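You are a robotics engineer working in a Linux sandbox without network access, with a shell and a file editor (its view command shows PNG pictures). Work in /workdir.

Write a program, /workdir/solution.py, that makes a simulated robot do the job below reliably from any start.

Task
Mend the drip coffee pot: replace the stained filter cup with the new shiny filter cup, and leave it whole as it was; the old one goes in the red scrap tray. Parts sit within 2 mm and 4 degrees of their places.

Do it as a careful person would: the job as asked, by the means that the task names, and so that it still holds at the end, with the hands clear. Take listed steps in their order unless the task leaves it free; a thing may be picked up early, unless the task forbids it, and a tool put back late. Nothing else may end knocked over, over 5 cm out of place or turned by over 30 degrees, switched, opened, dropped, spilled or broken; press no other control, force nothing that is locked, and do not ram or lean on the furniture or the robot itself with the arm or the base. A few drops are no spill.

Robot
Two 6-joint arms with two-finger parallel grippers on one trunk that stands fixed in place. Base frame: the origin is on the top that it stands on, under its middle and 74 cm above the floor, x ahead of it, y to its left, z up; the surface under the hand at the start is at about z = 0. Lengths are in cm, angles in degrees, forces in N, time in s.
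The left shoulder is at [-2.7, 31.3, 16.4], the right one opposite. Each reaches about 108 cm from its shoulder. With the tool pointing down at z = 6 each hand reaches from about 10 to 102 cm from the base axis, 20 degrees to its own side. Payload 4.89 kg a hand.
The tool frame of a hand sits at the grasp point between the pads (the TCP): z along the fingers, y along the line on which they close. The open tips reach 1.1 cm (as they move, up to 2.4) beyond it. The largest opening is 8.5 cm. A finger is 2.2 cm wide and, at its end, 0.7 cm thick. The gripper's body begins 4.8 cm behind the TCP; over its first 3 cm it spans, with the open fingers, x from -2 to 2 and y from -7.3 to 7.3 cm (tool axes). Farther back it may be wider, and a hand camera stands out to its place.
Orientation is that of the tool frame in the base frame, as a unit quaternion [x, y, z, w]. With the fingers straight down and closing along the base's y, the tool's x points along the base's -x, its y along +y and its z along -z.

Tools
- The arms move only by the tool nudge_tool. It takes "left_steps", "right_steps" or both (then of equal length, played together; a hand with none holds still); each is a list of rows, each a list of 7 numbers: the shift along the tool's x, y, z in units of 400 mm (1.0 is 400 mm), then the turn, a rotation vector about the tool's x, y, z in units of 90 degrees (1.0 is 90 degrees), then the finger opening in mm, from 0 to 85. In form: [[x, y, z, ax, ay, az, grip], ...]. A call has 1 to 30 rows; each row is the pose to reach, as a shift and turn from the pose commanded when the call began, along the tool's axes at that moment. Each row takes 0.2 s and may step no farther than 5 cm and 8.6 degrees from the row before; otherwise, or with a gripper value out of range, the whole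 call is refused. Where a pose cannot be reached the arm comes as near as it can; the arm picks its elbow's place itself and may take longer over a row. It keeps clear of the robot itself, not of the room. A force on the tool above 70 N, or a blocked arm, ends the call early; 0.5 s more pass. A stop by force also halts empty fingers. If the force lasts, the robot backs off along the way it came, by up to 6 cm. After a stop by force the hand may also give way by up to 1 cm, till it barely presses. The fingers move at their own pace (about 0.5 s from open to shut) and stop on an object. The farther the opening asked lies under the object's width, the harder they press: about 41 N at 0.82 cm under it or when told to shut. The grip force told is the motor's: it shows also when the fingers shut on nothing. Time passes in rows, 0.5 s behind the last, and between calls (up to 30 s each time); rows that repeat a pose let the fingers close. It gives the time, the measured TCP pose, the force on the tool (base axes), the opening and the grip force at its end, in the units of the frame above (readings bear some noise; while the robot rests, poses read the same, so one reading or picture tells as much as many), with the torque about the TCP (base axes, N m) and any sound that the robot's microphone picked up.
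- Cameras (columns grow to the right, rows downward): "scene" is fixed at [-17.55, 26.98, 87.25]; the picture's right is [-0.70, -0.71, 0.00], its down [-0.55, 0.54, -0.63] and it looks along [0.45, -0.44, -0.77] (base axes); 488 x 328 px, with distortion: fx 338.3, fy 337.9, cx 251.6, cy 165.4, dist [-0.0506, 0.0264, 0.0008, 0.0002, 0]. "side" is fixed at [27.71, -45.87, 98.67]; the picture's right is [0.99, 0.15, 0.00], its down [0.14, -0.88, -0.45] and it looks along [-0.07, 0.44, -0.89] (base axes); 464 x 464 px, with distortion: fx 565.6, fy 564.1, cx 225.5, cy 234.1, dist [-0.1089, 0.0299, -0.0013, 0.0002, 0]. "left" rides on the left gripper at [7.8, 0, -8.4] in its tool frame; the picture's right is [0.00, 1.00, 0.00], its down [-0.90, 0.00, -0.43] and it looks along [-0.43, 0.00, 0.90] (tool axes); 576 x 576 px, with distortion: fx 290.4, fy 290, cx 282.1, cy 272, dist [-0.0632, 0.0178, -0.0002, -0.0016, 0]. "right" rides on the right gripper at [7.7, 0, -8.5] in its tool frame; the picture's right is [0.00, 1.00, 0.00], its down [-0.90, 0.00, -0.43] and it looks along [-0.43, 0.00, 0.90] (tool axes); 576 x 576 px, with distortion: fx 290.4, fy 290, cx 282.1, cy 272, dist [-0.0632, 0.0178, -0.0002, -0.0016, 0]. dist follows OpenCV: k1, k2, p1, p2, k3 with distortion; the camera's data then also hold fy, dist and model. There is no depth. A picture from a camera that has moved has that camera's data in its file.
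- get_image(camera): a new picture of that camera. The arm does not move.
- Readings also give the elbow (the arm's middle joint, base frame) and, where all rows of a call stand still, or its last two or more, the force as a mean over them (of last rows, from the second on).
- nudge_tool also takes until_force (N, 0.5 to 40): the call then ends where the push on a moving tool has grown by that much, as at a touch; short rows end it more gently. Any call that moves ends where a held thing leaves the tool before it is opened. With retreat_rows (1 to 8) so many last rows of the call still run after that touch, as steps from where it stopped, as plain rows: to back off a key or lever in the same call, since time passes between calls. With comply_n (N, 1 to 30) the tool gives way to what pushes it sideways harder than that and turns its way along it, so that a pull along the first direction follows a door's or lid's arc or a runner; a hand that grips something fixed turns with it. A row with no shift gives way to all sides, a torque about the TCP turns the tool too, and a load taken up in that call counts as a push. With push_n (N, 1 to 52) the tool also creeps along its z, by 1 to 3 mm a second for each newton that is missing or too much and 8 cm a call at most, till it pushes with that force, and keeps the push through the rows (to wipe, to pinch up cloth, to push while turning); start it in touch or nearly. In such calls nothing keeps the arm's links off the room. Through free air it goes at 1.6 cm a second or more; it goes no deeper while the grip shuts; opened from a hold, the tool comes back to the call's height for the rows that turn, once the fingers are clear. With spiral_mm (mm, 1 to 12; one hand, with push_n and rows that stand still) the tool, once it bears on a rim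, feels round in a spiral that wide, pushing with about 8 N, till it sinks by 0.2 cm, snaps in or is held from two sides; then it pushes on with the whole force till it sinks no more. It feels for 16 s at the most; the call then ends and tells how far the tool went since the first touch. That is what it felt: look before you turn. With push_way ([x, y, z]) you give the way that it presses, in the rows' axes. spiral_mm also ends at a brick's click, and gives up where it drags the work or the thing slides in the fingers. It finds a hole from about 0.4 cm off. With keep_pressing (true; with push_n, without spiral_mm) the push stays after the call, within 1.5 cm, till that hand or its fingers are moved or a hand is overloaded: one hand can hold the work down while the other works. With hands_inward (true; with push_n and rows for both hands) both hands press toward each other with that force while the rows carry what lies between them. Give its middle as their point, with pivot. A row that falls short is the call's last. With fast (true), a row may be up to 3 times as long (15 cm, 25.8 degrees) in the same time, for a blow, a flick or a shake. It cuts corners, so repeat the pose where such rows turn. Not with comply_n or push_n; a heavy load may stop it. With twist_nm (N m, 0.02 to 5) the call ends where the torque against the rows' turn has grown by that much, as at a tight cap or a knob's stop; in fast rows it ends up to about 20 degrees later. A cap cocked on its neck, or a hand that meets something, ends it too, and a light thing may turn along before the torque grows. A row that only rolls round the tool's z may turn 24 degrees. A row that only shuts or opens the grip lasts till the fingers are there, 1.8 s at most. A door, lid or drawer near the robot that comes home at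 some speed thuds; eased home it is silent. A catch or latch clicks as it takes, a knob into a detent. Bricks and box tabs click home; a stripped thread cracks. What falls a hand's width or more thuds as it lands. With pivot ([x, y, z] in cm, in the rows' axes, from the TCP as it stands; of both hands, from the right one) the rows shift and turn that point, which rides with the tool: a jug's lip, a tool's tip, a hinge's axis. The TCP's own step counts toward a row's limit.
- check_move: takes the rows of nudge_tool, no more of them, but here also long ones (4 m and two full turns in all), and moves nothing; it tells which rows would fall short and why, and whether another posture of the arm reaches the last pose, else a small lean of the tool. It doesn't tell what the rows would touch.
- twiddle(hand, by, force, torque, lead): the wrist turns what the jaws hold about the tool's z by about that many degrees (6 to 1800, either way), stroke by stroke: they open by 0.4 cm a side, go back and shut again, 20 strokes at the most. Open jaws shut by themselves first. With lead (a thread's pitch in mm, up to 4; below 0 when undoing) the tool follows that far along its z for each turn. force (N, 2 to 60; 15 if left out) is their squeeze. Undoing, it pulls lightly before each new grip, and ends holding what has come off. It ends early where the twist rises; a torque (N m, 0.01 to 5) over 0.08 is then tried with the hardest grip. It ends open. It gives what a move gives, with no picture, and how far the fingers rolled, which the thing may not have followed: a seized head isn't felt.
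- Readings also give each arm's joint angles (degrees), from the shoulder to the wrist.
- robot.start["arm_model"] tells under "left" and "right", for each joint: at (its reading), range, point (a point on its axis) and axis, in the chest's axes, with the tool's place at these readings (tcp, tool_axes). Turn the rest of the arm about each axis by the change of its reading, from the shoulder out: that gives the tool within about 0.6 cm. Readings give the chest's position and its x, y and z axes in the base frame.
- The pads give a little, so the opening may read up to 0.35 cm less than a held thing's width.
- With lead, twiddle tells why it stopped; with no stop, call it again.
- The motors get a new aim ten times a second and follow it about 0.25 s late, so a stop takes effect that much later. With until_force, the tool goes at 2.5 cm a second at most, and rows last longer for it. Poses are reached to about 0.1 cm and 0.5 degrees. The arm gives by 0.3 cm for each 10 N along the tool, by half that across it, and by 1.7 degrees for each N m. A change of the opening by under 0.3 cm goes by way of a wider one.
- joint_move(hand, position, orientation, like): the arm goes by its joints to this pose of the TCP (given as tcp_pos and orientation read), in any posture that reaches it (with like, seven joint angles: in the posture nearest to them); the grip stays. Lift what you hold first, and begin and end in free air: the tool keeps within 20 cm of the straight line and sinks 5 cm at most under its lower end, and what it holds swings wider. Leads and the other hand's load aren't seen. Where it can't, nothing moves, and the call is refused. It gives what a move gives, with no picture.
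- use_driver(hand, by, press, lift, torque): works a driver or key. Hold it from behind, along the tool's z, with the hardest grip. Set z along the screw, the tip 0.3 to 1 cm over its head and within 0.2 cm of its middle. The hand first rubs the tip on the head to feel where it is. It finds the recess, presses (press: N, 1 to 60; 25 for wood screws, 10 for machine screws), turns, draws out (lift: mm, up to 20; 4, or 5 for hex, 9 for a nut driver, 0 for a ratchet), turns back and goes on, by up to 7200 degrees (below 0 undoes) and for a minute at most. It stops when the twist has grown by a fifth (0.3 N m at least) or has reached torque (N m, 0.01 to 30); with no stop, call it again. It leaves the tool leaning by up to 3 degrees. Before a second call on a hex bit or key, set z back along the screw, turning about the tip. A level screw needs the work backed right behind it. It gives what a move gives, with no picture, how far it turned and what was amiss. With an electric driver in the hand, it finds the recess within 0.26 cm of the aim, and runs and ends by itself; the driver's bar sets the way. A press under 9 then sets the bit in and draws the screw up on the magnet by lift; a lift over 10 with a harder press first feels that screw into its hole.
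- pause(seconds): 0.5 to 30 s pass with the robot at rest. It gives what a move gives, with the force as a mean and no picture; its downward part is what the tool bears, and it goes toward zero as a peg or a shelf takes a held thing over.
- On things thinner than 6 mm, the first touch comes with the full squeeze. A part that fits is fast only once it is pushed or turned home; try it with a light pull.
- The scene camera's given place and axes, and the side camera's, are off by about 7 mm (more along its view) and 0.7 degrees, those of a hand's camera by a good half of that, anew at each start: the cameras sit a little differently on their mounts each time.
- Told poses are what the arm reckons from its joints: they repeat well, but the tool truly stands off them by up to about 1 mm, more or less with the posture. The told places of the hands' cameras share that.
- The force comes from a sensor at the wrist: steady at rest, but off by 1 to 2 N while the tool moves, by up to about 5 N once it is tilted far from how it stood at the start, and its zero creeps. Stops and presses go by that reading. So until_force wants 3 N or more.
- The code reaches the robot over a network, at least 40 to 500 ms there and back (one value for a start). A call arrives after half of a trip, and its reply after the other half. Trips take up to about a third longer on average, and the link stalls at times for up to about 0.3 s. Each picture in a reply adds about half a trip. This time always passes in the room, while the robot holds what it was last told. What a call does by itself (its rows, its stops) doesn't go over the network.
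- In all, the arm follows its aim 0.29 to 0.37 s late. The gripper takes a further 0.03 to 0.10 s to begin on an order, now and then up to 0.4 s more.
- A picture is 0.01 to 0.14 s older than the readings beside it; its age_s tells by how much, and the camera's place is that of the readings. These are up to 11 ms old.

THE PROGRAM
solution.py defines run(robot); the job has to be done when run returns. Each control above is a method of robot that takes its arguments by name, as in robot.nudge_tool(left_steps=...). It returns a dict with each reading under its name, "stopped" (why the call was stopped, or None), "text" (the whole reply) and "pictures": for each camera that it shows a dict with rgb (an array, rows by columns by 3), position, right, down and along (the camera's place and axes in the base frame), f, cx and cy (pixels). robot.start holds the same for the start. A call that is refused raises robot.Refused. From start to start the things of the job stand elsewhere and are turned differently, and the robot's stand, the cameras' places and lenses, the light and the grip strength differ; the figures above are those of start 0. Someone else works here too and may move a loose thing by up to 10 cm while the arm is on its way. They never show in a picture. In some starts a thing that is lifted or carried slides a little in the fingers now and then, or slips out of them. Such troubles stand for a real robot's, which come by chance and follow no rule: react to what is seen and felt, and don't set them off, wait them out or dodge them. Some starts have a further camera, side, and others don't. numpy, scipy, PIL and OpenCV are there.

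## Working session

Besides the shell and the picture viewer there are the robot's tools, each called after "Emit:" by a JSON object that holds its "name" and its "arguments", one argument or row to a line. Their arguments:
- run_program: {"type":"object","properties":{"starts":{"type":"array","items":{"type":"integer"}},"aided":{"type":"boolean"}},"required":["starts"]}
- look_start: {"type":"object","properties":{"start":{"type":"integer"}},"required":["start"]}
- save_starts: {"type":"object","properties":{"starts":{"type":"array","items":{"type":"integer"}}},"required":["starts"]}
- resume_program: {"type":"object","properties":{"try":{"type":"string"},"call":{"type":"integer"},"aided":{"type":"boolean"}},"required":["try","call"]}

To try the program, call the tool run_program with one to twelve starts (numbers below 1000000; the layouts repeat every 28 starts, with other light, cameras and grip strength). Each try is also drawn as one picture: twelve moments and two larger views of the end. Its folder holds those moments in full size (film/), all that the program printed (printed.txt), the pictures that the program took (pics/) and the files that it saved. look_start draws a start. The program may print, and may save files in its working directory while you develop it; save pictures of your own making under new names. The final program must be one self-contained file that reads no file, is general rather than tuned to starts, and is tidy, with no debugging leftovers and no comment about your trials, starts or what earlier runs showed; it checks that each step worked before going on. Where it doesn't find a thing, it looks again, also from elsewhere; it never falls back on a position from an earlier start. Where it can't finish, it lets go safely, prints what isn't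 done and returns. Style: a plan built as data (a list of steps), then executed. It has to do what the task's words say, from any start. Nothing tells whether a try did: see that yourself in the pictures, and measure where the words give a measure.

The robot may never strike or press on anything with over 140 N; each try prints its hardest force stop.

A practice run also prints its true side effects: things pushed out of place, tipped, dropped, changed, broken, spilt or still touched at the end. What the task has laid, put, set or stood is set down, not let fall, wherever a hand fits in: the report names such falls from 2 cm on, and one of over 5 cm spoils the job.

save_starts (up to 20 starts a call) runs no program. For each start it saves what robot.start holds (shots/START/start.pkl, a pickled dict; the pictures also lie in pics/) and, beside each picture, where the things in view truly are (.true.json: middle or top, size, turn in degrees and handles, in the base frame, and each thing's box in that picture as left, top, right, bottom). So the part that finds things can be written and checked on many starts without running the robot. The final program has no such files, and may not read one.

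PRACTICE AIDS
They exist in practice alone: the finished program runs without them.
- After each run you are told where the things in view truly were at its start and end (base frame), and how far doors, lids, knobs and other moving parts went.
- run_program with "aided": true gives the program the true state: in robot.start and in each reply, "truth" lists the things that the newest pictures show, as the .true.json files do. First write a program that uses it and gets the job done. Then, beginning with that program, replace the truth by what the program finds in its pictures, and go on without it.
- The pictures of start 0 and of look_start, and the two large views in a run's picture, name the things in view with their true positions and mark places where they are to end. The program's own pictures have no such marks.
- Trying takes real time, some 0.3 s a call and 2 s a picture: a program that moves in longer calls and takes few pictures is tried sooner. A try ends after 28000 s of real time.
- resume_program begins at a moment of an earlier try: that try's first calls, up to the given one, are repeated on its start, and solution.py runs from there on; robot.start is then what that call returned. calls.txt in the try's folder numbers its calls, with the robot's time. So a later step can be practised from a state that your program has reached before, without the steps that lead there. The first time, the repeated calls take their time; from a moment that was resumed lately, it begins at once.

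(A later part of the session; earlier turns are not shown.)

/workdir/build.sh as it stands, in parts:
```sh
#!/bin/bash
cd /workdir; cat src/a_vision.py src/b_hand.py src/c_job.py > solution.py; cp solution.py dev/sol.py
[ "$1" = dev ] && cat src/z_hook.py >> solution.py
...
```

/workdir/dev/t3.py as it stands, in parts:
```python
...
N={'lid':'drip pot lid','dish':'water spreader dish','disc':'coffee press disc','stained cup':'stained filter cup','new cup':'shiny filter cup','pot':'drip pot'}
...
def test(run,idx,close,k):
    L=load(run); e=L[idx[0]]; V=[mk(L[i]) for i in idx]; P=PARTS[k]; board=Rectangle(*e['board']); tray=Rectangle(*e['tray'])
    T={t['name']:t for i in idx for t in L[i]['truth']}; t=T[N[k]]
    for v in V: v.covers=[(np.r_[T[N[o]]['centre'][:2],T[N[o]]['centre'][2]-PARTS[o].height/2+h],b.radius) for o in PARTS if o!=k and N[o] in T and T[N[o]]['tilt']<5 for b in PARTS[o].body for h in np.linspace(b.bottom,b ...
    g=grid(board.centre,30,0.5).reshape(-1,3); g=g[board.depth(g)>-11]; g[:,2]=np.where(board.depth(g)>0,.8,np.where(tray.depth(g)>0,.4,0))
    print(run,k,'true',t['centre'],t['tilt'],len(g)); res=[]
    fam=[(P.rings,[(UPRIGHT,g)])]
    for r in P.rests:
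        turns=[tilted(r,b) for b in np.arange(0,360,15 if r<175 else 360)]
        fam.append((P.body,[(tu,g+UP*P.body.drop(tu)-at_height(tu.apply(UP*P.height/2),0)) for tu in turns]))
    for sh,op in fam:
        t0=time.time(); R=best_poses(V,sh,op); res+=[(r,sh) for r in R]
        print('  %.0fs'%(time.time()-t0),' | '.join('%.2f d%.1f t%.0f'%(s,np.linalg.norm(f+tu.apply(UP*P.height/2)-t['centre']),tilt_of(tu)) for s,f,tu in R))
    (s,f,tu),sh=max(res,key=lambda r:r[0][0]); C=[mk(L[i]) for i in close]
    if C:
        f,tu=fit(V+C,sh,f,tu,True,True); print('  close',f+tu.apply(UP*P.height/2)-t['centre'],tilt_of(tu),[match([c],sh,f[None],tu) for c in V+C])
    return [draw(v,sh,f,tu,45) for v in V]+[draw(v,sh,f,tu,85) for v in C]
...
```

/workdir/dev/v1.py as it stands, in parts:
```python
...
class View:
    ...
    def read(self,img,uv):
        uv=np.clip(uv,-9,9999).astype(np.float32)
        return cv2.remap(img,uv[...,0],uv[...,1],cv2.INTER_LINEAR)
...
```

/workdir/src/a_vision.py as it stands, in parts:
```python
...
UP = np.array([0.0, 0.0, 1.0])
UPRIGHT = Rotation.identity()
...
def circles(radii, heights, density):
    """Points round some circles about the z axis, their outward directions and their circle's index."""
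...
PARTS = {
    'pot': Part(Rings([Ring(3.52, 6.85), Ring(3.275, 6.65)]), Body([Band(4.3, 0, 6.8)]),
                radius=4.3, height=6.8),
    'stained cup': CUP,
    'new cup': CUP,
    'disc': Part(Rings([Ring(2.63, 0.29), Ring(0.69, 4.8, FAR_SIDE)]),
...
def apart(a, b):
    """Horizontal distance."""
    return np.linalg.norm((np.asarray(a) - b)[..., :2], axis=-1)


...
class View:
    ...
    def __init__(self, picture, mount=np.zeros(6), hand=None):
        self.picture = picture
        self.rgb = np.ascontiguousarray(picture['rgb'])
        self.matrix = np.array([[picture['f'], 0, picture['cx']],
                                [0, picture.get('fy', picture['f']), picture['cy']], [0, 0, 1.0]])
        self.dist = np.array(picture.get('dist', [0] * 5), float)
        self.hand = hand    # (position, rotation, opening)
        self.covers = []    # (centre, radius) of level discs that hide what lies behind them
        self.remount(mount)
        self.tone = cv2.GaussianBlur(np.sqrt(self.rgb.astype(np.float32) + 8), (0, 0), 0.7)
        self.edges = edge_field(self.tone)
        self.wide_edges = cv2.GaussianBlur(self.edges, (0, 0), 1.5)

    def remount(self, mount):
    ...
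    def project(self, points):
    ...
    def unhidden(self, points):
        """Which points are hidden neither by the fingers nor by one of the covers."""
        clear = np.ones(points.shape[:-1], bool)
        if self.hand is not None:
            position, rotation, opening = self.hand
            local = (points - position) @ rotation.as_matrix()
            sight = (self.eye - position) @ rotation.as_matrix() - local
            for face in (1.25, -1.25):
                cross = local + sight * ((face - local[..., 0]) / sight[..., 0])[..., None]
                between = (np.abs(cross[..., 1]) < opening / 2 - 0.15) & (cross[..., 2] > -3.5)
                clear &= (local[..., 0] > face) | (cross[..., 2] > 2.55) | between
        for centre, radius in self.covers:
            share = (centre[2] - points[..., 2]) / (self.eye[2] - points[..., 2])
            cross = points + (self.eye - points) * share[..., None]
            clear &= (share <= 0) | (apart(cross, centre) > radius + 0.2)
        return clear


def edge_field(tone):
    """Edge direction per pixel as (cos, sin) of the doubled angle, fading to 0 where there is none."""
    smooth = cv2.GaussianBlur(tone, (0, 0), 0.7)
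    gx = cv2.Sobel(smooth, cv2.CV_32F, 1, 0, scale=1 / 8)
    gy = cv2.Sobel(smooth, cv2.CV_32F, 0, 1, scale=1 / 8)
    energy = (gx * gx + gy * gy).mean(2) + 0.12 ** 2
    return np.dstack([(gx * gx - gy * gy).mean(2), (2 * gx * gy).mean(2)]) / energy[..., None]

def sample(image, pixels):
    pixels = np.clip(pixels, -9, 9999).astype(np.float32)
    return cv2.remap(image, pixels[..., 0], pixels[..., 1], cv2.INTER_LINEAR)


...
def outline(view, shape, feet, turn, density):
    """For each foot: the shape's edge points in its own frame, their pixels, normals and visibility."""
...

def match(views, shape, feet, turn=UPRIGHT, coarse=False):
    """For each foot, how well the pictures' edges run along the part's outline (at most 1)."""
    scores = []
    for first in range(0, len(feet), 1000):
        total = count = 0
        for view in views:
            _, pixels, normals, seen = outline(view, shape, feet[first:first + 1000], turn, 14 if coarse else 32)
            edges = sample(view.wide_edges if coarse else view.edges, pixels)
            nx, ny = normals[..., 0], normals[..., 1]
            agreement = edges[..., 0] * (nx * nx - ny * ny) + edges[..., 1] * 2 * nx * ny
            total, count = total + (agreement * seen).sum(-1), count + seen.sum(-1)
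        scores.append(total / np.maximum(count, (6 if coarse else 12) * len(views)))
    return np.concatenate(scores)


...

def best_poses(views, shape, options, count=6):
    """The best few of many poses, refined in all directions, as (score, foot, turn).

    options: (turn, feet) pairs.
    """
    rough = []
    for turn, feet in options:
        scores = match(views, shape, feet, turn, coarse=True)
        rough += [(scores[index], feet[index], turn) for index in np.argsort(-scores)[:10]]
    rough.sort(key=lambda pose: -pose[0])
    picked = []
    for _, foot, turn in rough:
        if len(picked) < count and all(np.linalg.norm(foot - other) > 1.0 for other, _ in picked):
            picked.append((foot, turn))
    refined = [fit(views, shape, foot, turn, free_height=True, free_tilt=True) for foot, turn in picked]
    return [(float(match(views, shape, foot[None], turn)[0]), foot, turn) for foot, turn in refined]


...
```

View /workdir/pics/t.png

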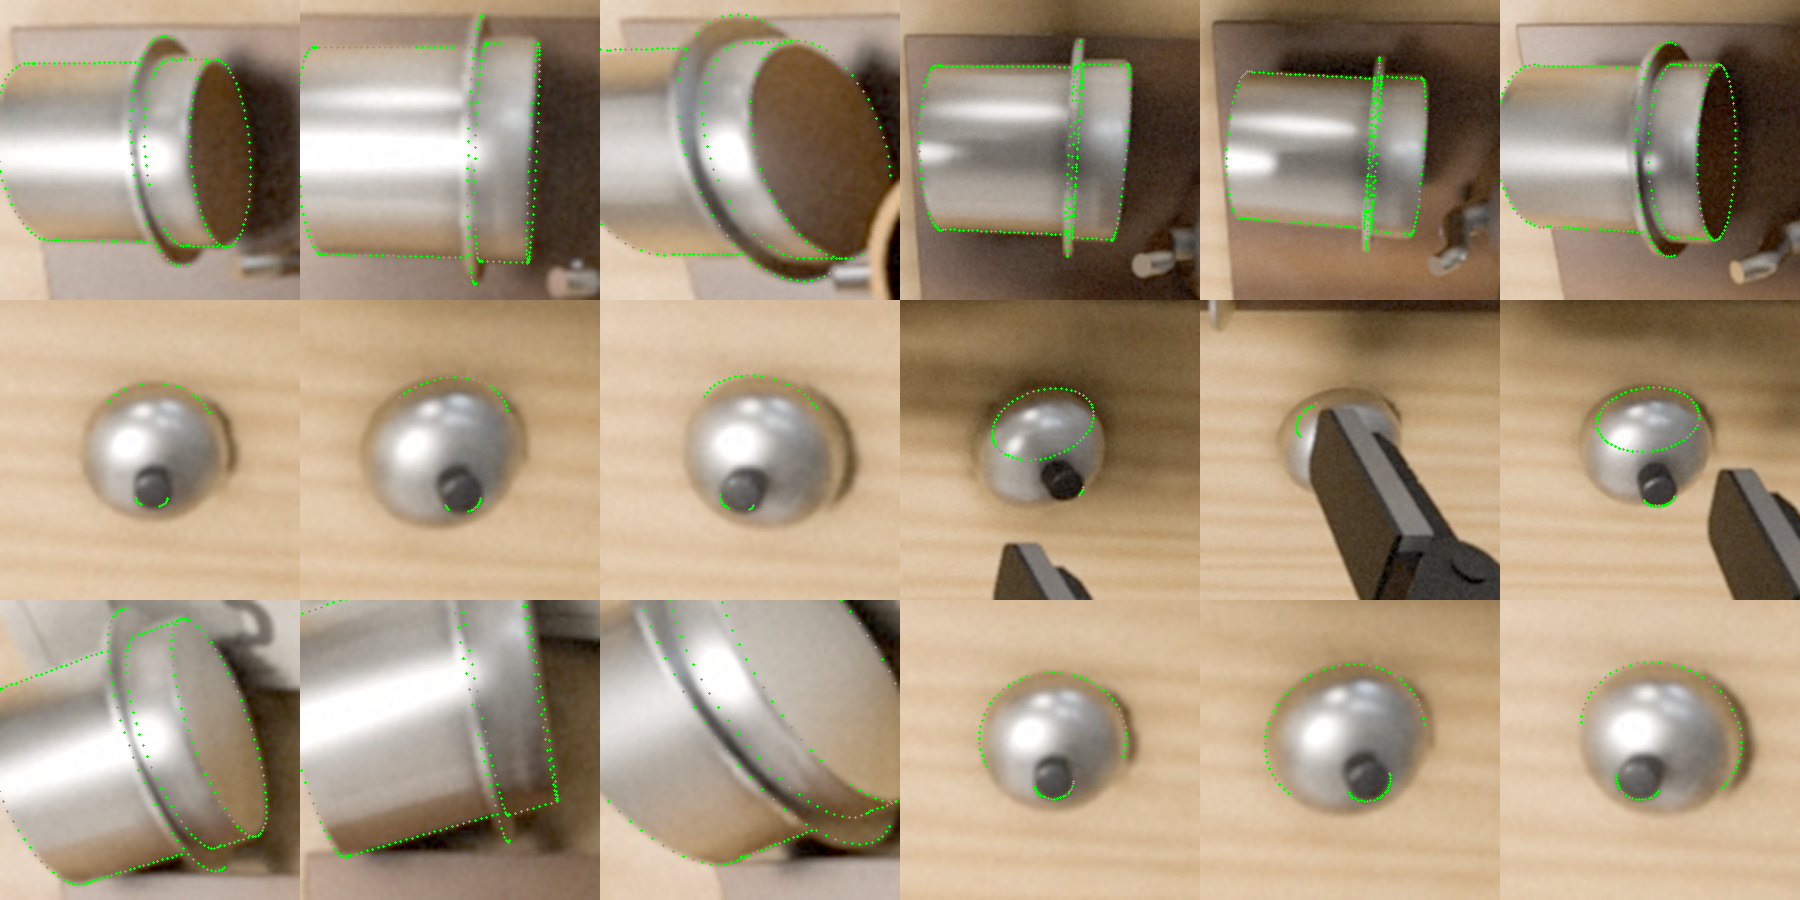

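```bash
cd /workdir; python - <<'EOF'
p='src/a_vision.py'; s=open(p).read()
def rep(a,b):
    global s
    assert s.count(a)==1,(s.count(a),a); s=s.replace(a,b)
rep("""        self.wide_edges = cv2.GaussianBlur(self.edges, (0, 0), 1.5)
""","")
rep("""        return clear

""",'''        return clear

    def erase(self, part, foot):
        """Wipe out the edges of an upright part that is accounted for."""
        for band in part.body:
            rims, _, _ = circles([band.radius + 0.3] * 2, [band.bottom, band.top + 0.2], 32)
            hull = cv2.convexHull(np.clip(self.project(foot + rims), -999, 9999).astype(np.int32))
            cv2.fillConvexPoly(self.edges, hull, (0, 0))

''')
rep("""def match(views, shape, feet, turn=UPRIGHT, coarse=False):""","def match(views, shape, feet, turn=UPRIGHT, rough=False):")
rep("""    scores = []
    for first in range(0, len(feet), 1000):
        total = count = 0
        for view in views:
            _, pixels, normals, seen = outline(view, shape, feet[first:first + 1000], turn, 14 if coarse else 32)
            edges = sample(view.wide_edges if coarse else view.edges, pixels)
""","""    fields = [cv2.GaussianBlur(view.edges, (0, 0), 1.8) if rough else view.edges for view in views]
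    density, scores = 12 if rough else 32, []
    for first in range(0, len(feet), 500):
        total = count = 0
        for view, field in zip(views, fields):
            _, pixels, normals, seen = outline(view, shape, feet[first:first + 500], turn, density)
            edges = sample(field, pixels)
""")
rep("(6 if coarse else 12) * len(views)","0.4 * density * len(views)")
rep("coarse=True","rough=True")
rep("def best_poses(",'''def busiest(views, points, share):
    """That share of the points round which the pictures show most edges."""
    busy = 0
    for view in views:
        strong = (np.linalg.norm(view.edges, axis=-1) > 0.5).astype(np.float32)
        busy += np.sqrt(sample(cv2.GaussianBlur(strong, (0, 0), 10), view.project(points[:, None]))[:, 0])
    return points[busy >= np.quantile(busy, 1 - share)]


def best_poses(''')
open(p,'w').write(s)

p='dev/t3.py'; s=open(p).read()
a=s.index("    for v in V: v.covers"); b=s.index("    g=grid")
s=s[:a]+"""    for v in V:
        for o in PARTS:
            if o!=k and N[o] in T and T[N[o]]['tilt']<5: v.erase(PARTS[o],np.array(T[N[o]]['centre'])-PARTS[o].height/2*UP)
"""+s[b:]
s=s.replace("30,0.5)","30,0.6)").replace("    print(run,k,","    print([(sh,apart(busiest(V,g+2*UP,sh),t['centre']).min().round(1)) for sh in (.03,.06,.1,.2,.3)]); g=busiest(V,g+2*UP,0.3)-2*UP\n    print(run,k,")
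open(p,'w').write(s)
EOF
python dev/t3.py
```

```text
[(0.03, np.float64(0.3)), (0.06, np.float64(0.3)), (0.1, np.float64(0.3)), (0.2, np.float64(0.3)), (0.3, np.float64(0.3))]
016_start44 new cup true [35.8, -14.8, 4.3] 99 1720
  1s 0.30 d4.1 t1 | 0.23 d4.0 t2 | 0.18 d5.3 t1 | 0.16 d2.9 t1
  5s 0.68 d0.2 t98 | 0.38 d0.9 t95 | 0.26 d4.5 t99 | 0.26 d4.3 t97 | 0.27 d3.6 t99 | 0.24 d3.2 t97
  0s 0.27 d4.1 t178 | 0.22 d14.4 t177 | 0.21 d13.2 t177
  close [-0.   -0.14 -0.11] 97.16130589175546 [array([0.75]), array([0.55]), array([0.72]), array([0.55]), array([0.54]), array([0.65])]
[(0.03, np.float64(2.2)), (0.06, np.float64(0.4)), (0.1, np.float64(0.4)), (0.2, np.float64(0.4)), (0.3, np.float64(0.4))]
016_start44 disc true [44.2, -13.5, 2.4] 113 1720
  1s 0.27 d1.8 t3 | 0.24 d16.1 t5 | 0.27 d16.4 t3 | 0.24 d15.9 t3 | 0.27 d17.4 t3 | 0.26 d1.4 t4
  3s 0.60 d0.2 t116 | 0.29 d17.0 t114 | 0.22 d13.7 t113 | 0.23 d17.4 t116 | 0.19 d16.8 t112 | 0.22 d13.9 t113
  close [ 0.03 -0.02 -0.16] 116.19842454848025 [array([0.66]), array([0.59]), array([0.54]), array([0.47]), array([0.52]), array([0.71])]
[(0.03, np.float64(0.4)), (0.06, np.float64(0.4)), (0.1, np.float64(0.4)), (0.2, np.float64(0.4)), (0.3, np.float64(0.4))]
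016_start44 new cup true [28.1, -15.8, 3.5] 99 1720
  1s 0.19 d3.3 t2 | 0.17 d4.0 t1 | 0.18 d16.0 t2 | 0.15 d16.3 t0 | 0.10 d1.2 t1
  5s 0.46 d0.2 t100 | 0.29 d1.4 t98 | 0.22 d15.3 t100 | 0.26 d17.0 t96 | 0.22 d15.2 t98 | 0.19 d2.3 t101
  1s 0.21 d16.6 t176 | 0.21 d4.0 t179 | 0.21 d3.9 t180 | 0.20 d15.7 t177
[(0.03, np.float64(0.2)), (0.06, np.float64(0.2)), (0.1, np.float64(0.2)), (0.2, np.float64(0.2)), (0.3, np.float64(0.2))]
016_start44 lid true [55.7, -3.5, 2.3] 0 1720
  0s 0.82 d0.1 t1 | 0.39 d1.4 t8
  3s 0.52 d0.8 t130 | 0.34 d29.3 t132 | 0.44 d0.7 t126 | 0.37 d1.5 t129 | 0.50 d1.0 t123 | 0.36 d0.6 t131
```

```bash
cd /workdir; cat > solution.py <<'EOF'
def run(robot):
    for rows in ([[0,0,0.1,0,0,0,85]], [[0,0,0.1,0,0,0,85],[0,0,0.1,0,0,-1.0,85],[0,0,0.1,0,0,-1.9,85],[0,0,0.1,0,0,1.9,85]], [[-3,0,0,0,0,0,85],[0,0,0,0,0,0,85]], [[0,0,0.1,0,0,1,85],[0,0,0.1,0,0,1.9,85]]):
        r=robot.check_move(left_steps=rows); print({k:v for k,v in r.items() if k!='pictures'})
EOF
```

```text
(no output)
```

Emit:
{"name": "run_program", "arguments": {
  "starts": [51],
  "aided": true
}}

```text
start 51: the program ran to its end; ended at 0 s after 4 calls; force stops 0; side effects: none; picture: runs/017_start51/film.png
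truly, at the start (base frame, cm): drip pot middle [25.7, -11.6, 4.2], turned -90.0 degrees; shiny filter cup middle [28.7, -23.9, 4.2], turned -180.0 degrees; drip pot lid middle [25.7, -11.5, 14.5], turned -90.0 degrees; stained filter cup middle [25.7, -11.5, 9.4], turned -90.0 degrees; scrap top [26.7, 14.6, 0.4], turned -100.0 degrees; drip coffee pot leaflet middle [48.5, -7.2, 13.3], turned -99.0 degrees; kitchen scale middle [83.0, -40.0, 16.9], turned 0.0 degrees; dial middle [80.0, -14.0, 20.8], turned to 0.0 degrees (shut 0.0, open 355.0); kitchen timer middle [80.0, -14.0, 17.7], turned 0.0 degrees; kitchen scale tare button middle [88.5, -48.6, 17.9], slid to -0.0 (shut 0.0, open 0.2); bag clip middle [51.7, 34.5, 0.6], turned -170.0 degrees; bag clip jaw middle [51.6, 35.0, 0.9], turned to -0.0 degrees (shut 0.0, open 110.0); red scrap tray middle [26.7, 14.6, 1.4], turned -100.0 degrees; empty can middle [97.0, -10.0, 21.9], turned 0.0 degrees
truly, at the end (base frame, cm): drip pot middle [25.7, -11.6, 4.2], turned -90.0 degrees; shiny filter cup middle [28.7, -23.9, 4.2], turned -180.0 degrees; drip pot lid middle [25.7, -11.5, 14.5], turned -90.0 degrees; stained filter cup middle [25.7, -11.5, 9.4], turned -90.0 degrees; scrap top [26.7, 14.6, 0.4], turned -100.0 degrees; drip coffee pot leaflet middle [48.5, -7.2, 13.3], turned -99.0 degrees; kitchen scale middle [83.0, -40.0, 16.9], turned 0.0 degrees; dial middle [80.0, -14.0, 20.8], turned to 0.0 degrees (shut 0.0, open 355.0); kitchen timer middle [80.0, -14.0, 17.7], turned 0.0 degrees; kitchen scale tare button middle [88.5, -48.6, 17.9], slid to -0.0 (shut 0.0, open 0.2); bag clip middle [51.7, 34.5, 0.6], turned -170.0 degrees; bag clip jaw middle [51.6, 35.0, 0.9], turned to -0.0 degrees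 (shut 0.0, open 110.0); red scrap tray middle [26.7, 14.6, 1.4], turned -100.0 degrees; empty can middle [97.0, -10.0, 21.9], turned 0.0 degrees
truly, parts that move: dial turns from 0 (shut) to 355 (open) degrees: 0 at the start, 0 to 0 on the way, 0 at the end; kitchen scale tare button slides from 0 (shut) to 2 (open) mm: -0 at the start, -0 to -0 on the way, -0 at the end; bag clip jaw turns from 0 (shut) to 110 (open) degrees: -0 at the start, -0 to -0 on the way, -0 at the end
_top_z': [0.0, 1.2]}, {'name': 'bag clip jaw', 'centre': [51.6, 35.0, 0.9], 'moves': 'turns', 'axis': [0.98, 0.18, 0.0], 'pivot': [52.4, 30.6, 0.9], 'now': -0.0, 'shut_open': [0.0, 110.0]}, {'name': 'red scrap tray', 'centre': [26.7, 14.6, 1.4], 'size': [13.0, 12.0, 2.8], 'yaw': -100.0, 'tilt': 0, 'foot_top_z': [0.0, 2.8]}, {'name': 'empty can', 'centre': [97.0, -10.0, 21.9], 'size': [6.6, 6.6, 11.8], 'yaw': 0.0, 'tilt': 0, 'foot_top_z': [16.0, 27.8]}]}
{'stopped': None, 'text': 'every row is in reach', 'every row is in reach': '', 'truth': [{'name': 'drip pot', 'centre': [25.7, -11.6, 4.2], 'size': [15.4, 8.6, 6.8], 'yaw': -90.0, 'tilt': 0, 'foot_top_z': [0.8, 7.6]}, {'name': 'shiny filter cup', 'centre': [28.7, -23.9, 4.2], 'size': [7.6, 7.6, 6.8], 'yaw': -180.0, 'tilt': 0, 'foot_top_z': [0.8, 7.6]}, {'name': 'drip pot lid', 'centre': [25.7, -11.5, 14.5], 'size': [7.0, 7.0, 4.5], 'yaw': -90.0, 'tilt': 0, 'foot_top_z': [12.2, 16.7]}, {'name': 'stained filter cup', 'centre': [25.7, -11.5, 9.4], 'size': [7.6, 7.6, 6.8], 'yaw': -90.0, 'tilt': 0, 'foot_top_z': [6.0, 12.8]}, {'name': 'scrap', 'top': [26.7, 14.6, 0.4], 'size': [12.4, 11.4], 'yaw': -100.0}, {'name': 'drip coffee pot leaflet', 'centre': [48.5, -7.2, 13.3], 'size': [42.0, 19.3, 26.5], 'yaw': -99.0, 'tilt': 0, 'foot_top_z': [0.0, 26.5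]}, {'name': 'kitchen scale', 'centre': [83.0, -40.0, 16.9], 'size': [17.0, 22.0, 1.8], 'yaw': 0.0, 'tilt': 0, 'foot_top_z': [16.0, 17.8]}, {'name': 'dial', 'centre': [80.0, -14.0, 20.8], 'moves': 'turns', 'axis': [0.0, 0.0, -1.0], 'pivot': [80.0, -14.0, 19.9], 'now': 0.0, 'shut_open': [0.0, 355.0]}, {'name': 'kitchen timer', 'centre': [80.0, -14.0, 17.7], 'size': [6.2, 6.2, 3.4], 'yaw': 0.0, 'tilt': 0, 'foot_top_z': [16.0, 19.5]}, {'name': 'kitchen scale tare button', 'centre': [88.5, -48.6, 17.9], 'handles': [[88.5, -48.6, 18.1]], 'moves': 'slides', 'axis': [0.0, 0.0, -1.0], 'now': -0.0, 'shut_open': [0.0, 0.2]}, {'name': 'bag clip', 'centre': [51.7, 34.5, 0.6], 'size': [1.8, 9.0, 1.2], 'yaw': -170.0, 'tilt': 0, 'foot_top_z': [0.0, 1.2]}, {'name': 'bag clip jaw', 'centre': [51.6, 35.0, 0.9], 'moves': 'turns', 'axis': [0.98, 0.18, 0.0], 'pivot': [52.4, 30.6, 0.9], 'now': -0.0, 'shut_open': [0.0, 110.0]}, {'name': 'red scrap tray', 'centre': [26.7, 14.6, 1.4], 'size': [13.0, 12.0, 2.8], 'yaw': -100.0, 'tilt': 0, 'foot_top_z': [0.0, 2.8]}, {'name': 'empty can', 'centre': [97.0, -10.0, 21.9], 'size': [6.6, 6.6, 11.8], 'yaw': 0.0, 'tilt': 0, 'foot_top_z': [16.0, 27.8]}]}
```

```bash
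cd /workdir; sed "s/, 'truth'.*//" runs/017_start51/printed.txt | cut -c1-600; cat src/c_job.py
```

```text
{'stopped': None, 'text': 'every row is in reach', 'every row is in reach': ''
{'stopped': None, 'text': 'left hand would fall short: row 3, 4 (row 3: joint 6 at its end (1 is at the shoulder); short by 0.2 cm and 20.0 degrees; another posture of the arm reaches the last pose)', 'left hand would fall short': 'row 3, 4 (row 3: joint 6 at its end (1 is at the shoulder); short by 0.2 cm and 20.0 degrees; another posture of the arm reaches the last pose)'
{'stopped': None, 'text': 'left hand would fall short: row 1, 2 (row 1: joint 3 at its end (1 is at the shoulder); short by 96.2 cm and 0.0 degrees; another posture of the arm reaches the last pose)', 'left hand would fall short': 'row 1, 2 (row 1: joint 3 at its end (1 is at the shoulder); short by 96.2 cm and 0.0 degrees; another posture of the arm reaches the last pose)'
{'stopped': None, 'text': 'every row is in reach', 'every row is in reach': ''

# ---------------------------------------------------------------------------------------------
# The job
# ---------------------------------------------------------------------------------------------

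BOARD, TRAY, POT = 'board', 'tray', 'pot'
ATTEMPTS = 6
SURE, LIKELY = 0.55, 0.3    # match scores: enough to find a part, enough to confirm a place
CAMERA_ASIDE = 7.0          # the hand stands this far aside when its camera is over a place
TRAVEL_HEIGHT = 38.0
WIDE_GRIP_YAW = -90         # wide-open fingers close across the board, clear of the pot's handle
VANTAGES = [(3, 0, 33), (6, -11, 30), (6, 11, 30), (10, 0, 27), (-2, 0, 38)]
NUDGES = [(0, 0, 0), (0, 0, 0), (0.08, 0, 0), (-0.05, 0.08, 0), (-0.05, -0.08, 0)]


class Job:
    """What is known of the scene, and the steps that the plan is made of."""

    def __init__(self, robot):
        self.start = robot.start
        self.hands = {side: Hand(robot, side) for side in ('left', 'right')}
        self.hand = None
        self.board = self.tray = None
        self.feet = {}          # where each part was last seen or put
        self.stack = ['pot', 'stained cup', 'disc', 'dish', 'lid']
        self.off_axis = dict.fromkeys(PARTS, np.zeros(3))   # of parts in the stack, from the pot
        self.hang = np.zeros(3)     # the held part's foot in the tool frame

    # --- What stands where ---

    def top(self, name):
        return self.feet[name][2] + PARTS[name].height

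    def summit(self):
        """The part of the stack that stands out highest."""
        return max(self.stack, key=lambda name: PARTS[name].seat + PARTS[name].height)

    def seat(self, name):
        return self.feet['pot'] + PARTS[name].seat * UP

    def others(self, name):
        return {other: foot for other, foot in self.feet.items() if other not in (name, self.hand.load)}

    def floor_under(self, point):
        for support in (self.board, self.tray):
            if support.depth(point) > 0:
                return at_height(point, support.centre[2])
        return at_height(point, 0)

    def note(self, name, foot):
        """Record where a part is; beyond its play, a part of the stack takes the whole stack along."""
        if name not in self.stack:
            self.feet[name] = foot
            return
        if name in self.feet and apart(foot, self.feet[name]) < 0.3:
            self.off_axis[name] = limited(foot - self.feet['pot'], PARTS[name].play)
        self.feet['pot'] = at_height(foot - self.off_axis[name], BOARD_TOP)
        for member in self.stack:
            self.feet[member] = self.seat(member) + self.off_axis[member]

    def obstacles(self, name):
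        """Everything but this part, as rows of (x, y, top, radius)."""
        rows = [[*(foot + ring.height * UP), ring.radius]
                for other, foot in self.others(name).items() for ring in PARTS[other].rings]
        pot = self.feet['pot'] + PARTS['pot'].height * UP
        rows.append([*pot, PARTS['pot'].radius])
        for side in (-1, 1):
            rows.append([*(pot + side * (SPOUT_REACH - 1.5) * self.board.axes()[0]), 1.5])
        return np.array(rows)

    def clear_height(self):
        """The height of the grasp point at which the hand and its load pass over everything."""
        below = self.hang[2] + 2.3 if self.hand.load else FINGER_REACH + 1.8
        return max(self.top(name) for name in self.others(None)) + below

    def free_yaw(self, name, foot):
        """The yaw that leaves the hand most room round a part standing on the floor here."""
        part = PARTS[name]
        half = part.opening / 2
        outline_of_hand = np.array(     # circles in the tool frame: x, y, lowest z, radius
            [(x, side * y, z, radius) for side in (-1, 1) for x in (-0.6, 0.6)
             for y, z, radius in ((half + 0.4, 2.0, 0.7), (half + 1.6, -2.0, 1.3), (5.5, -4.8, 1.8))]
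            + [(7.8, 0, -5.5, 3.0)])
        obstacles = self.obstacles(name)
        usual = WIDE_GRIP_YAW if part is CUP and self.board.depth(foot) > 0 else 0

        def cost(yaw):
            circles = foot + part.grip * UP + pointing_down(yaw).apply(outline_of_hand[:, :3])
            gaps = apart(circles[:, None], obstacles[:, :3]) - outline_of_hand[:, 3:] - obstacles[:, 3]
            gaps = np.maximum(gaps, circles[:, 2:] - obstacles[:, 2])
            return abs(yaw - usual) / 360 - min(gaps.min(), 1.0)

        return min(range(-90, 91, 15), key=cost)

    # --- Getting about and looking ---

    def travel(self, goal, yaw, **manner):
        """Go up, across and down to a pose."""
        hand = self.hand
        cruise = max(hand.position[2], goal[2], self.clear_height())
        hand.follow([(at_height(hand.position, cruise), hand.rotation),
                     (at_height(goal, cruise), pointing_down(yaw)), (goal, pointing_down(yaw))],
                    pace=2.5 if hand.load else 4.0, **manner)

    def held_foot(self):
        return self.hand.position + self.hand.rotation.apply(self.hang)

    def look(self):
        """A picture, with what the held part hides marked."""
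        view = self.hand.look()
        if self.hand.load:
            rings = PARTS[self.hand.load].rings
            view.covers = [(self.held_foot() + ring.height * UP, ring.radius) for ring in rings]
        return view

    def views_round(self, centre):
        """Pictures from one vantage after another, for as long as they are wanted."""
        for offset in VANTAGES:
            self.travel(at_height(centre, 0) + offset, 0, exact=False)
            yield self.look()

    def look_down_on(self, foot, yaw):
        z = max(self.clear_height(), 16.0)
        self.travel(at_height(foot, z) + CAMERA_ASIDE * heading(yaw), yaw, exact=False)
        return self.look()

    def sight(self, name):
        """Measure a part's place from straight above, seeking it if it has gone; gives the view."""
        rings = PARTS[name].rings
        for _ in range(3):
            expected = self.feet[name]
            view = self.look_down_on(expected, 0 if name in self.stack else self.free_yaw(name, expected))
            foot, score = search(view, rings, expected, 2.0)
            if score < SURE:
                self.seek(name)
                continue
            self.note(name, fit([view], rings, foot)[0])
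            if apart(foot, expected) < 1.5:
                return view
        raise Setback(f"the {name}'s place can't be measured")

    def seek(self, name):
        """Find a part that isn't where it was left: on the pot, or upright anywhere round about."""
        rings = PARTS[name].rings
        loose = [foot for other, foot in self.others(name).items() if other not in self.stack]

        def vacant(feet):
            return np.all([apart(feet, foot) > 3.5 for foot in loose + [self.feet['pot']]], axis=0)

        for view in self.views_round(self.board.centre):
            if name in self.stack:
                foot, score = search(view, rings, self.seat(name), 12)
            else:
                foot, score = search(view, rings, self.floor_under(self.feet[name]), 20, vacant)
                foot = self.floor_under(foot)
            if score >= SURE:
                return self.note(name, foot)
        raise Setback(f"the {name} can't be found")

    def measure_hang(self, view):
        """Update where the held part sits in the fingers, in which it may have slid."""
        rings, covers, view.covers = PARTS[self.hand.load].rings, view.covers, []
        feet = self.held_foot() + np.arange(-1.6, 0.5, 0.06)[:, None] * UP
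        scores = match(view, rings, feet)
        if scores.max() > LIKELY:
            foot, _ = fit([view], rings, feet[scores.argmax()], free_height=True)
            if abs(foot[2] - self.held_foot()[2]) < 0.25:
                foot, _ = fit([view], rings, self.held_foot())
            self.hang = self.hand.rotation.inv().apply(foot - self.hand.position)
        view.covers = covers

    # --- Steps: getting to know the scene ---

    def choose_hand(self):
        """Find the tray, and take the hand on its side for the work."""
        def views():
            yield [View(picture) for picture in self.start['pictures'].values()]
            for x, y in ((32, 22), (42, 28), (25, 12)):
                for side, sign in (('left', 1), ('right', -1)):
                    hand = self.hands[side]
                    hand.rise(TRAVEL_HEIGHT + 4, exact=False)
                    hand.go(np.array([x, sign * y, TRAVEL_HEIGHT + 4]), 0, exact=False)
                    yield [hand.look()]

        for batch in views():
            tray, share = max((find_tray(view, (30, 0), 48) for view in batch), key=lambda found: found[1])
            if share > 0.85:
                self.tray = tray
                self.hand = self.hands['left' if tray.centre[1] > 0 else 'right']
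                return
        raise Setback("the tray can't be found")

    def locate_board(self):
        inward = -np.sign(self.tray.centre[1])
        for x, y in ((7, 15), (7, 27), (16, 15), (7, 0)):
            self.hand.rise(TRAVEL_HEIGHT, exact=False)
            self.hand.go(at_height(self.tray.centre + [x, inward * y, 0], TRAVEL_HEIGHT), 0, exact=False)
            self.board, score = find_board(self.hand.look(), self.tray.centre, 34)
            if score > 0.5:
                return
        raise Setback("the board can't be found")

    def stow_idle_arm(self):
        """Swing the other arm away if it stands near the board, else stretch it out high up."""
        idle = next(hand for hand in self.hands.values() if hand is not self.hand)
        reach = idle.position - idle.base
        bearing = math.degrees(math.atan2(reach[1], reach[0]))
        if apart(idle.base, self.board.centre) < 41:
            idle.rise(42, exact=False)
            turns = np.linspace(0, math.copysign(120, idle.base[1]) - bearing, 8)
            idle.follow([(idle.base + 48 * heading(bearing + turn) + 42 * UP, pointing_down(idle.yaw + turn))
                         for turn in turns], exact=False)
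        else:
            idle.rise(45, exact=False)
            idle.go(idle.base + 63 * heading(bearing) + 45 * UP, idle.yaw, exact=False)

    def locate_parts(self):
        """Find the pot by its lid and the new cup, and calibrate the hand camera on them."""
        lid_rings, lid_level = PARTS['lid'].rings, self.board.centre + PARTS['lid'].seat * UP
        for offset in VANTAGES:
            self.hand.rise(offset[2])
            self.hand.go(at_height(self.board.centre, 0) + offset, 0, exact=False)
            views = [self.hand.look()]
            lid, lid_score = search(views[0], lid_rings, lid_level, 14)
            cup, cup_score = search(views[0], CUP.rings, self.board.centre, 24, lambda feet: apart(feet, lid) > 6)
            if min(lid_score, cup_score) >= SURE:
                break
        else:
            raise Setback("the pot and the new cup can't both be found")
        self.note('lid', lid)
        self.note('new cup', self.floor_under(cup))

        for yaw, aside in ((90, 0), (0, 0), (-90, 0), (0, CAMERA_ASIDE)):
            self.travel(at_height(lid, 22) + aside * heading(yaw), yaw, exact=False)
            views.append(self.hand.look())
        self.calibrate(views)

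    def calibrate(self, views):
        names = ('lid', 'new cup')
        for half in (2.5, 0.5):
            sightings = []
            for name in names:
                rings = PARTS[name].rings
                found = [(view, *search(view, rings, self.feet[name], half)) for view in views]
                seen = [(view, fit([view], rings, foot)[0]) for view, foot, score in found if score > 0.45]
                if len(seen) < (4 if name == 'lid' else 1):
                    raise Setback(f'the {name} shows in too few pictures to calibrate the camera')
                sightings.append((rings, seen))
            mount, feet = solve_mount(sightings)
            for view in views:
                view.remount(mount)
            for name, foot in zip(names, feet):
                self.note(name, at_height(foot, self.feet[name][2]))
        for (rings, seen), foot in zip(sightings, feet):
            if any(apart(fit([view], rings, foot)[0], foot) > 0.25 for view, _ in seen):
                raise Setback('the pictures disagree, so the camera is not calibrated')
        self.hand.mount = mount

    def locate_tray(self):
        """Measure the tray from close by; gives the view."""
        toward_board = limited(self.board.centre - self.tray.centre, 9)
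        for view in self.views_round(self.tray.centre + toward_board):
            tray, share = find_tray(view, self.tray.centre, 25)
            if share > 0.85:
                self.tray = tray
                return view
        raise Setback("the tray can't be found")

    # --- Steps: moving parts ---

    def transfer(self, name, goal):
        """Take a part, put it at its goal and see that it is there."""
        if self.hand.load != name:
            self.pick(name)
        {BOARD: self.put_on_board, TRAY: self.put_in_tray, POT: self.put_on_pot}[goal](name)

    def pick(self, name):
        hand, part = self.hand, PARTS[name]
        guide = self.summit() if name in self.stack else name
        rings = PARTS[guide].rings
        above = self.sight(guide)
        yaw = 0 if name in self.stack else self.free_yaw(name, self.feet[name])
        self.travel(at_height(self.feet[guide], self.top(guide) + 4.2), yaw, opening=part.opening)
        close = self.look()
        foot, score = search(close, rings, self.feet[guide], 0.8)
        if score < LIKELY or apart(foot, self.feet[guide]) > 0.3:
            raise Setback(f'the {guide} is no longer where it was seen')
        self.note(guide, fit([above, close], rings, self.feet[guide])[0])

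        foot, on_pot = self.feet[name], name in self.stack
        grasp = foot + part.grip * UP
        if hand.go(grasp, yaw, pace=0.5, feel=True):
            raise Setback(f'the fingers met something on the way to the {name}')
        if on_pot and name == 'lid':
            # Closing on the way up keeps the lid from wedging the dish.
            hand.go(grasp + 1.2 * UP, yaw, pace=0.1, opening=0)
            depth = part.grip + 0.3
        else:
            hand.set_opening(0)
            depth = hand.position[2] - foot[2]
        if abs(hand.opening - part.width) > 0.35:
            raise Setback(f"the fingers didn't close on the {name}")
        hand.load = name
        self.hang = np.array([hand.rotation.inv().apply(at_height(foot - hand.position, 0))[0], 0, depth])
        if on_pot:
            self.stack.remove(name)

        free = self.top(self.summit()) if on_pot else foot[2]
        hand.go(at_height(grasp, free + depth + 1.0), yaw, pace=0.5)
        if on_pot and name == 'lid':
            self.leave_dish_behind(grasp)
        hand.go(at_height(grasp, self.clear_height()), yaw, pace=1.5)

    def leave_dish_behind(self, grasp):
        """See that the dish has stayed on the stained cup; shake it off the lid if it hasn't."""
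        directions = np.array([heading(angle) for angle in range(155, 206, 2)])
        cup = self.feet['stained cup']
        rim, wall = cup + 2.85 * directions + 6.9 * UP, cup + 3.0 * directions + 5.0 * UP
        for _ in range(3):
            self.hand.go(grasp + 6 * UP, 0, pace=1.0)
            view = self.look()
            red, _, blue = sample(view.rgb, view.project(np.array([rim, wall]))).mean(1).T
            brownness = (red - blue) / (red + blue + 1)
            if brownness[0] < 0.7 * brownness[1]:
                return
            self.hand.go(grasp + 0.9 * UP, 0, pace=0.5, feel=True)
            self.hand.shake()

    def carry_over(self, spot, yaw):
        """Bring the held part's foot over a spot; gives a view of both."""
        offset = pointing_down(yaw).apply(self.hang)
        self.travel(at_height(spot - offset, self.clear_height()), yaw)
        view = self.look()
        self.measure_hang(view)
        return view

    def lower(self, spot, yaw, careful_from):
        """Lower the held part to a touch; gives its foot's height over the spot, or -1 without one."""
        goal = spot - pointing_down(yaw).apply(self.hang)
        self.hand.go(at_height(goal, self.hand.position[2]), yaw)
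        for height, pace in ((careful_from, 0.5), (-0.8, 0.15)):
            if self.hand.position[2] > goal[2] + height and self.hand.go(goal + height * UP, yaw, pace=pace, feel=True):
                return self.hand.position[2] - goal[2]
        return -1.0

    def let_go(self):
        """Open the fingers and draw them straight up, clear of the part."""
        name, self.hand.load = self.hand.load, None
        self.feet[name] = self.held_foot()
        self.hand.set_opening(PARTS[name].opening)
        self.hand.rise(self.top(self.summit() if name in self.stack else name) + 4.2, pace=1.0)

    def set_down(self, name, spot, yaw):
        if abs(self.lower(spot, yaw, careful_from=1.0)) > 0.6:
            raise Setback(f"the {name} didn't come to rest where it should")
        self.let_go()
        self.feet[name] = spot

    def put_on_board(self, name):
        """Park the held part on the bare spot of the board that lies farthest from everything."""
        radius = PARTS[name].radius
        along, across = BOARD_SIZE / 2 - radius - 0.6
        spots = [self.board.point(a * along, b * across) for a in (-1, -0.6, 0.6, 1) for b in (-1, 0, 1)]
        obstacles = self.obstacles(name)
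        spots.sort(key=lambda spot: -(apart(obstacles[:, :3], spot) - obstacles[:, 3]).min())
        for spot in spots[:4]:
            yaw = self.free_yaw(name, spot)
            view = self.carry_over(spot, yaw)
            points = grid(spot, radius, 0.15)
            shown = (apart(points, spot) < radius) & view.unhidden(points)
            edginess = np.linalg.norm(sample(view.edges, view.project(points)), axis=-1)
            if ((edginess > 0.8) & shown).sum() <= 0.05 * shown.sum():
                return self.set_down(name, spot, yaw)
        raise Setback(f'there is no bare spot for the {name}')

    def put_in_tray(self, name):
        for _ in range(2):
            spot = self.tray.centre + limited(self.board.centre - self.tray.centre, 0.5)
            view = self.carry_over(spot, 0)
            points = grid(spot, 4.0, 0.25)
            shown = (apart(points, spot) < 4.0) & view.unhidden(points)
            if (is_red(sample(view.rgb, view.project(points))) & shown).sum() >= 0.9 * shown.sum():
                break
            self.locate_tray()
        self.set_down(name, spot, 0)
        view = self.locate_tray()
        foot, score = search(view, CUP.rings, self.tray.centre, 3.0)
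        if score < LIKELY or self.tray.depth(foot) < 3.0:
            raise Setback(f"the {name} isn't standing in the tray")

    def put_on_pot(self, name):
        for nudge in NUDGES:
            if self.insert(name, np.array(nudge)):
                self.stack.append(name)
                self.let_go()
                self.note(name, self.feet[name])
                return self.inspect(name)
        self.put_on_board(name)
        raise Setback(f"the {name} wouldn't go in and needs a fresh grip")

    def insert(self, name, nudge):
        """Lower the held part into the stack; True once it rests at the height of its seat."""
        mouth = self.summit()
        self.sight(mouth)
        seat = self.seat(name) + self.off_axis[mouth] / 2 + nudge
        view = self.carry_over(seat, 0)
        foot, score = search(view, PARTS[mouth].rings, self.feet[mouth], 1.0)
        if score > SURE and apart(foot, self.feet[mouth]) > 0.5:
            return False
        if -0.6 < self.lower(seat, 0, careful_from=self.top(mouth) - seat[2] + 0.5) < 0.35:
            return True
        self.hand.rise(self.clear_height(), pace=0.5)
        return False

    def inspect(self, name):
        """See that a part on the pot sits level and fully home."""
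        rings, seat = PARTS[name].rings, self.seat(name)
        close, above = self.look(), self.look_down_on(seat, 0)
        foot, score = search(above, rings, seat, 1.0)
        if score < LIKELY:
            raise Setback(f"the {name} doesn't show in its place")
        if name == self.summit():
            raised, turn = fit([close, above], rings, foot, free_height=True, free_tilt=True)
            if raised[2] - seat[2] > 0.35 or tilt_of(turn) > 4:
                raise Setback(f"the {name} doesn't sit level in its place")
            self.note(name, fit([above], rings, foot)[0])

    # --- Steps: finishing ---

    def recover(self):
        """After a setback: open empty fingers and draw the hand straight up."""
        if self.hand is None or not self.feet:
            return
        if not self.hand.load and self.hand.asked_opening == 0:
            self.hand.set_opening(min(self.hand.opening + 1.0, FULLY_OPEN))
        self.hand.rise(self.clear_height(), pace=1.0, exact=False)

    def withdraw(self):
        """Set down whatever is still held and take the hand well clear."""
        if self.hand is None:
            return
        if self.hand.load:
            self.put_on_board(self.hand.load)
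        self.hand.rise(TRAVEL_HEIGHT, opening=FULLY_OPEN, exact=False)


Step = namedtuple('Step', 'description action arguments', defaults=[()])

PLAN = [
    Step('find the tray and choose a hand', Job.choose_hand),
    Step('find the board', Job.locate_board),
    Step('move the other arm out of the way', Job.stow_idle_arm),
    Step('find the pot and the new cup', Job.locate_parts),
    Step('take off the lid', Job.transfer, ('lid', BOARD)),
    Step('take off the spreader dish', Job.transfer, ('dish', BOARD)),
    Step('take out the press disc', Job.transfer, ('disc', BOARD)),
    Step('measure the tray', Job.locate_tray),
    Step('put the stained cup in the tray', Job.transfer, ('stained cup', TRAY)),
    Step('fit the new cup', Job.transfer, ('new cup', POT)),
    Step('put the press disc back', Job.transfer, ('disc', POT)),
    Step('put the spreader dish back', Job.transfer, ('dish', POT)),
    Step('put the lid back', Job.transfer, ('lid', POT)),
    Step('take the hand clear', Job.withdraw),
]


def attempt(robot, job, step):
    """Try a step until it works, a few times at most; tells whether it did."""
    for number in range(ATTEMPTS):
        try:
            if number:
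                job.recover()
            step.action(job, *step.arguments)
            return True
        except (Setback, robot.Refused) as trouble:
            print(f'{step.description}: {trouble}')
    return False


def run(robot):
    job = Job(robot)
    for index, step in enumerate(PLAN):
        if not attempt(robot, job, step):
            attempt(robot, job, Step('draw back', Job.recover))
            attempt(robot, job, PLAN[-1])
            print('Not done: ' + '; '.join(left.description for left in PLAN[index:-1]))
            return
    print('Done: the pot is whole with the new cup, and the stained cup is in the tray.')
```

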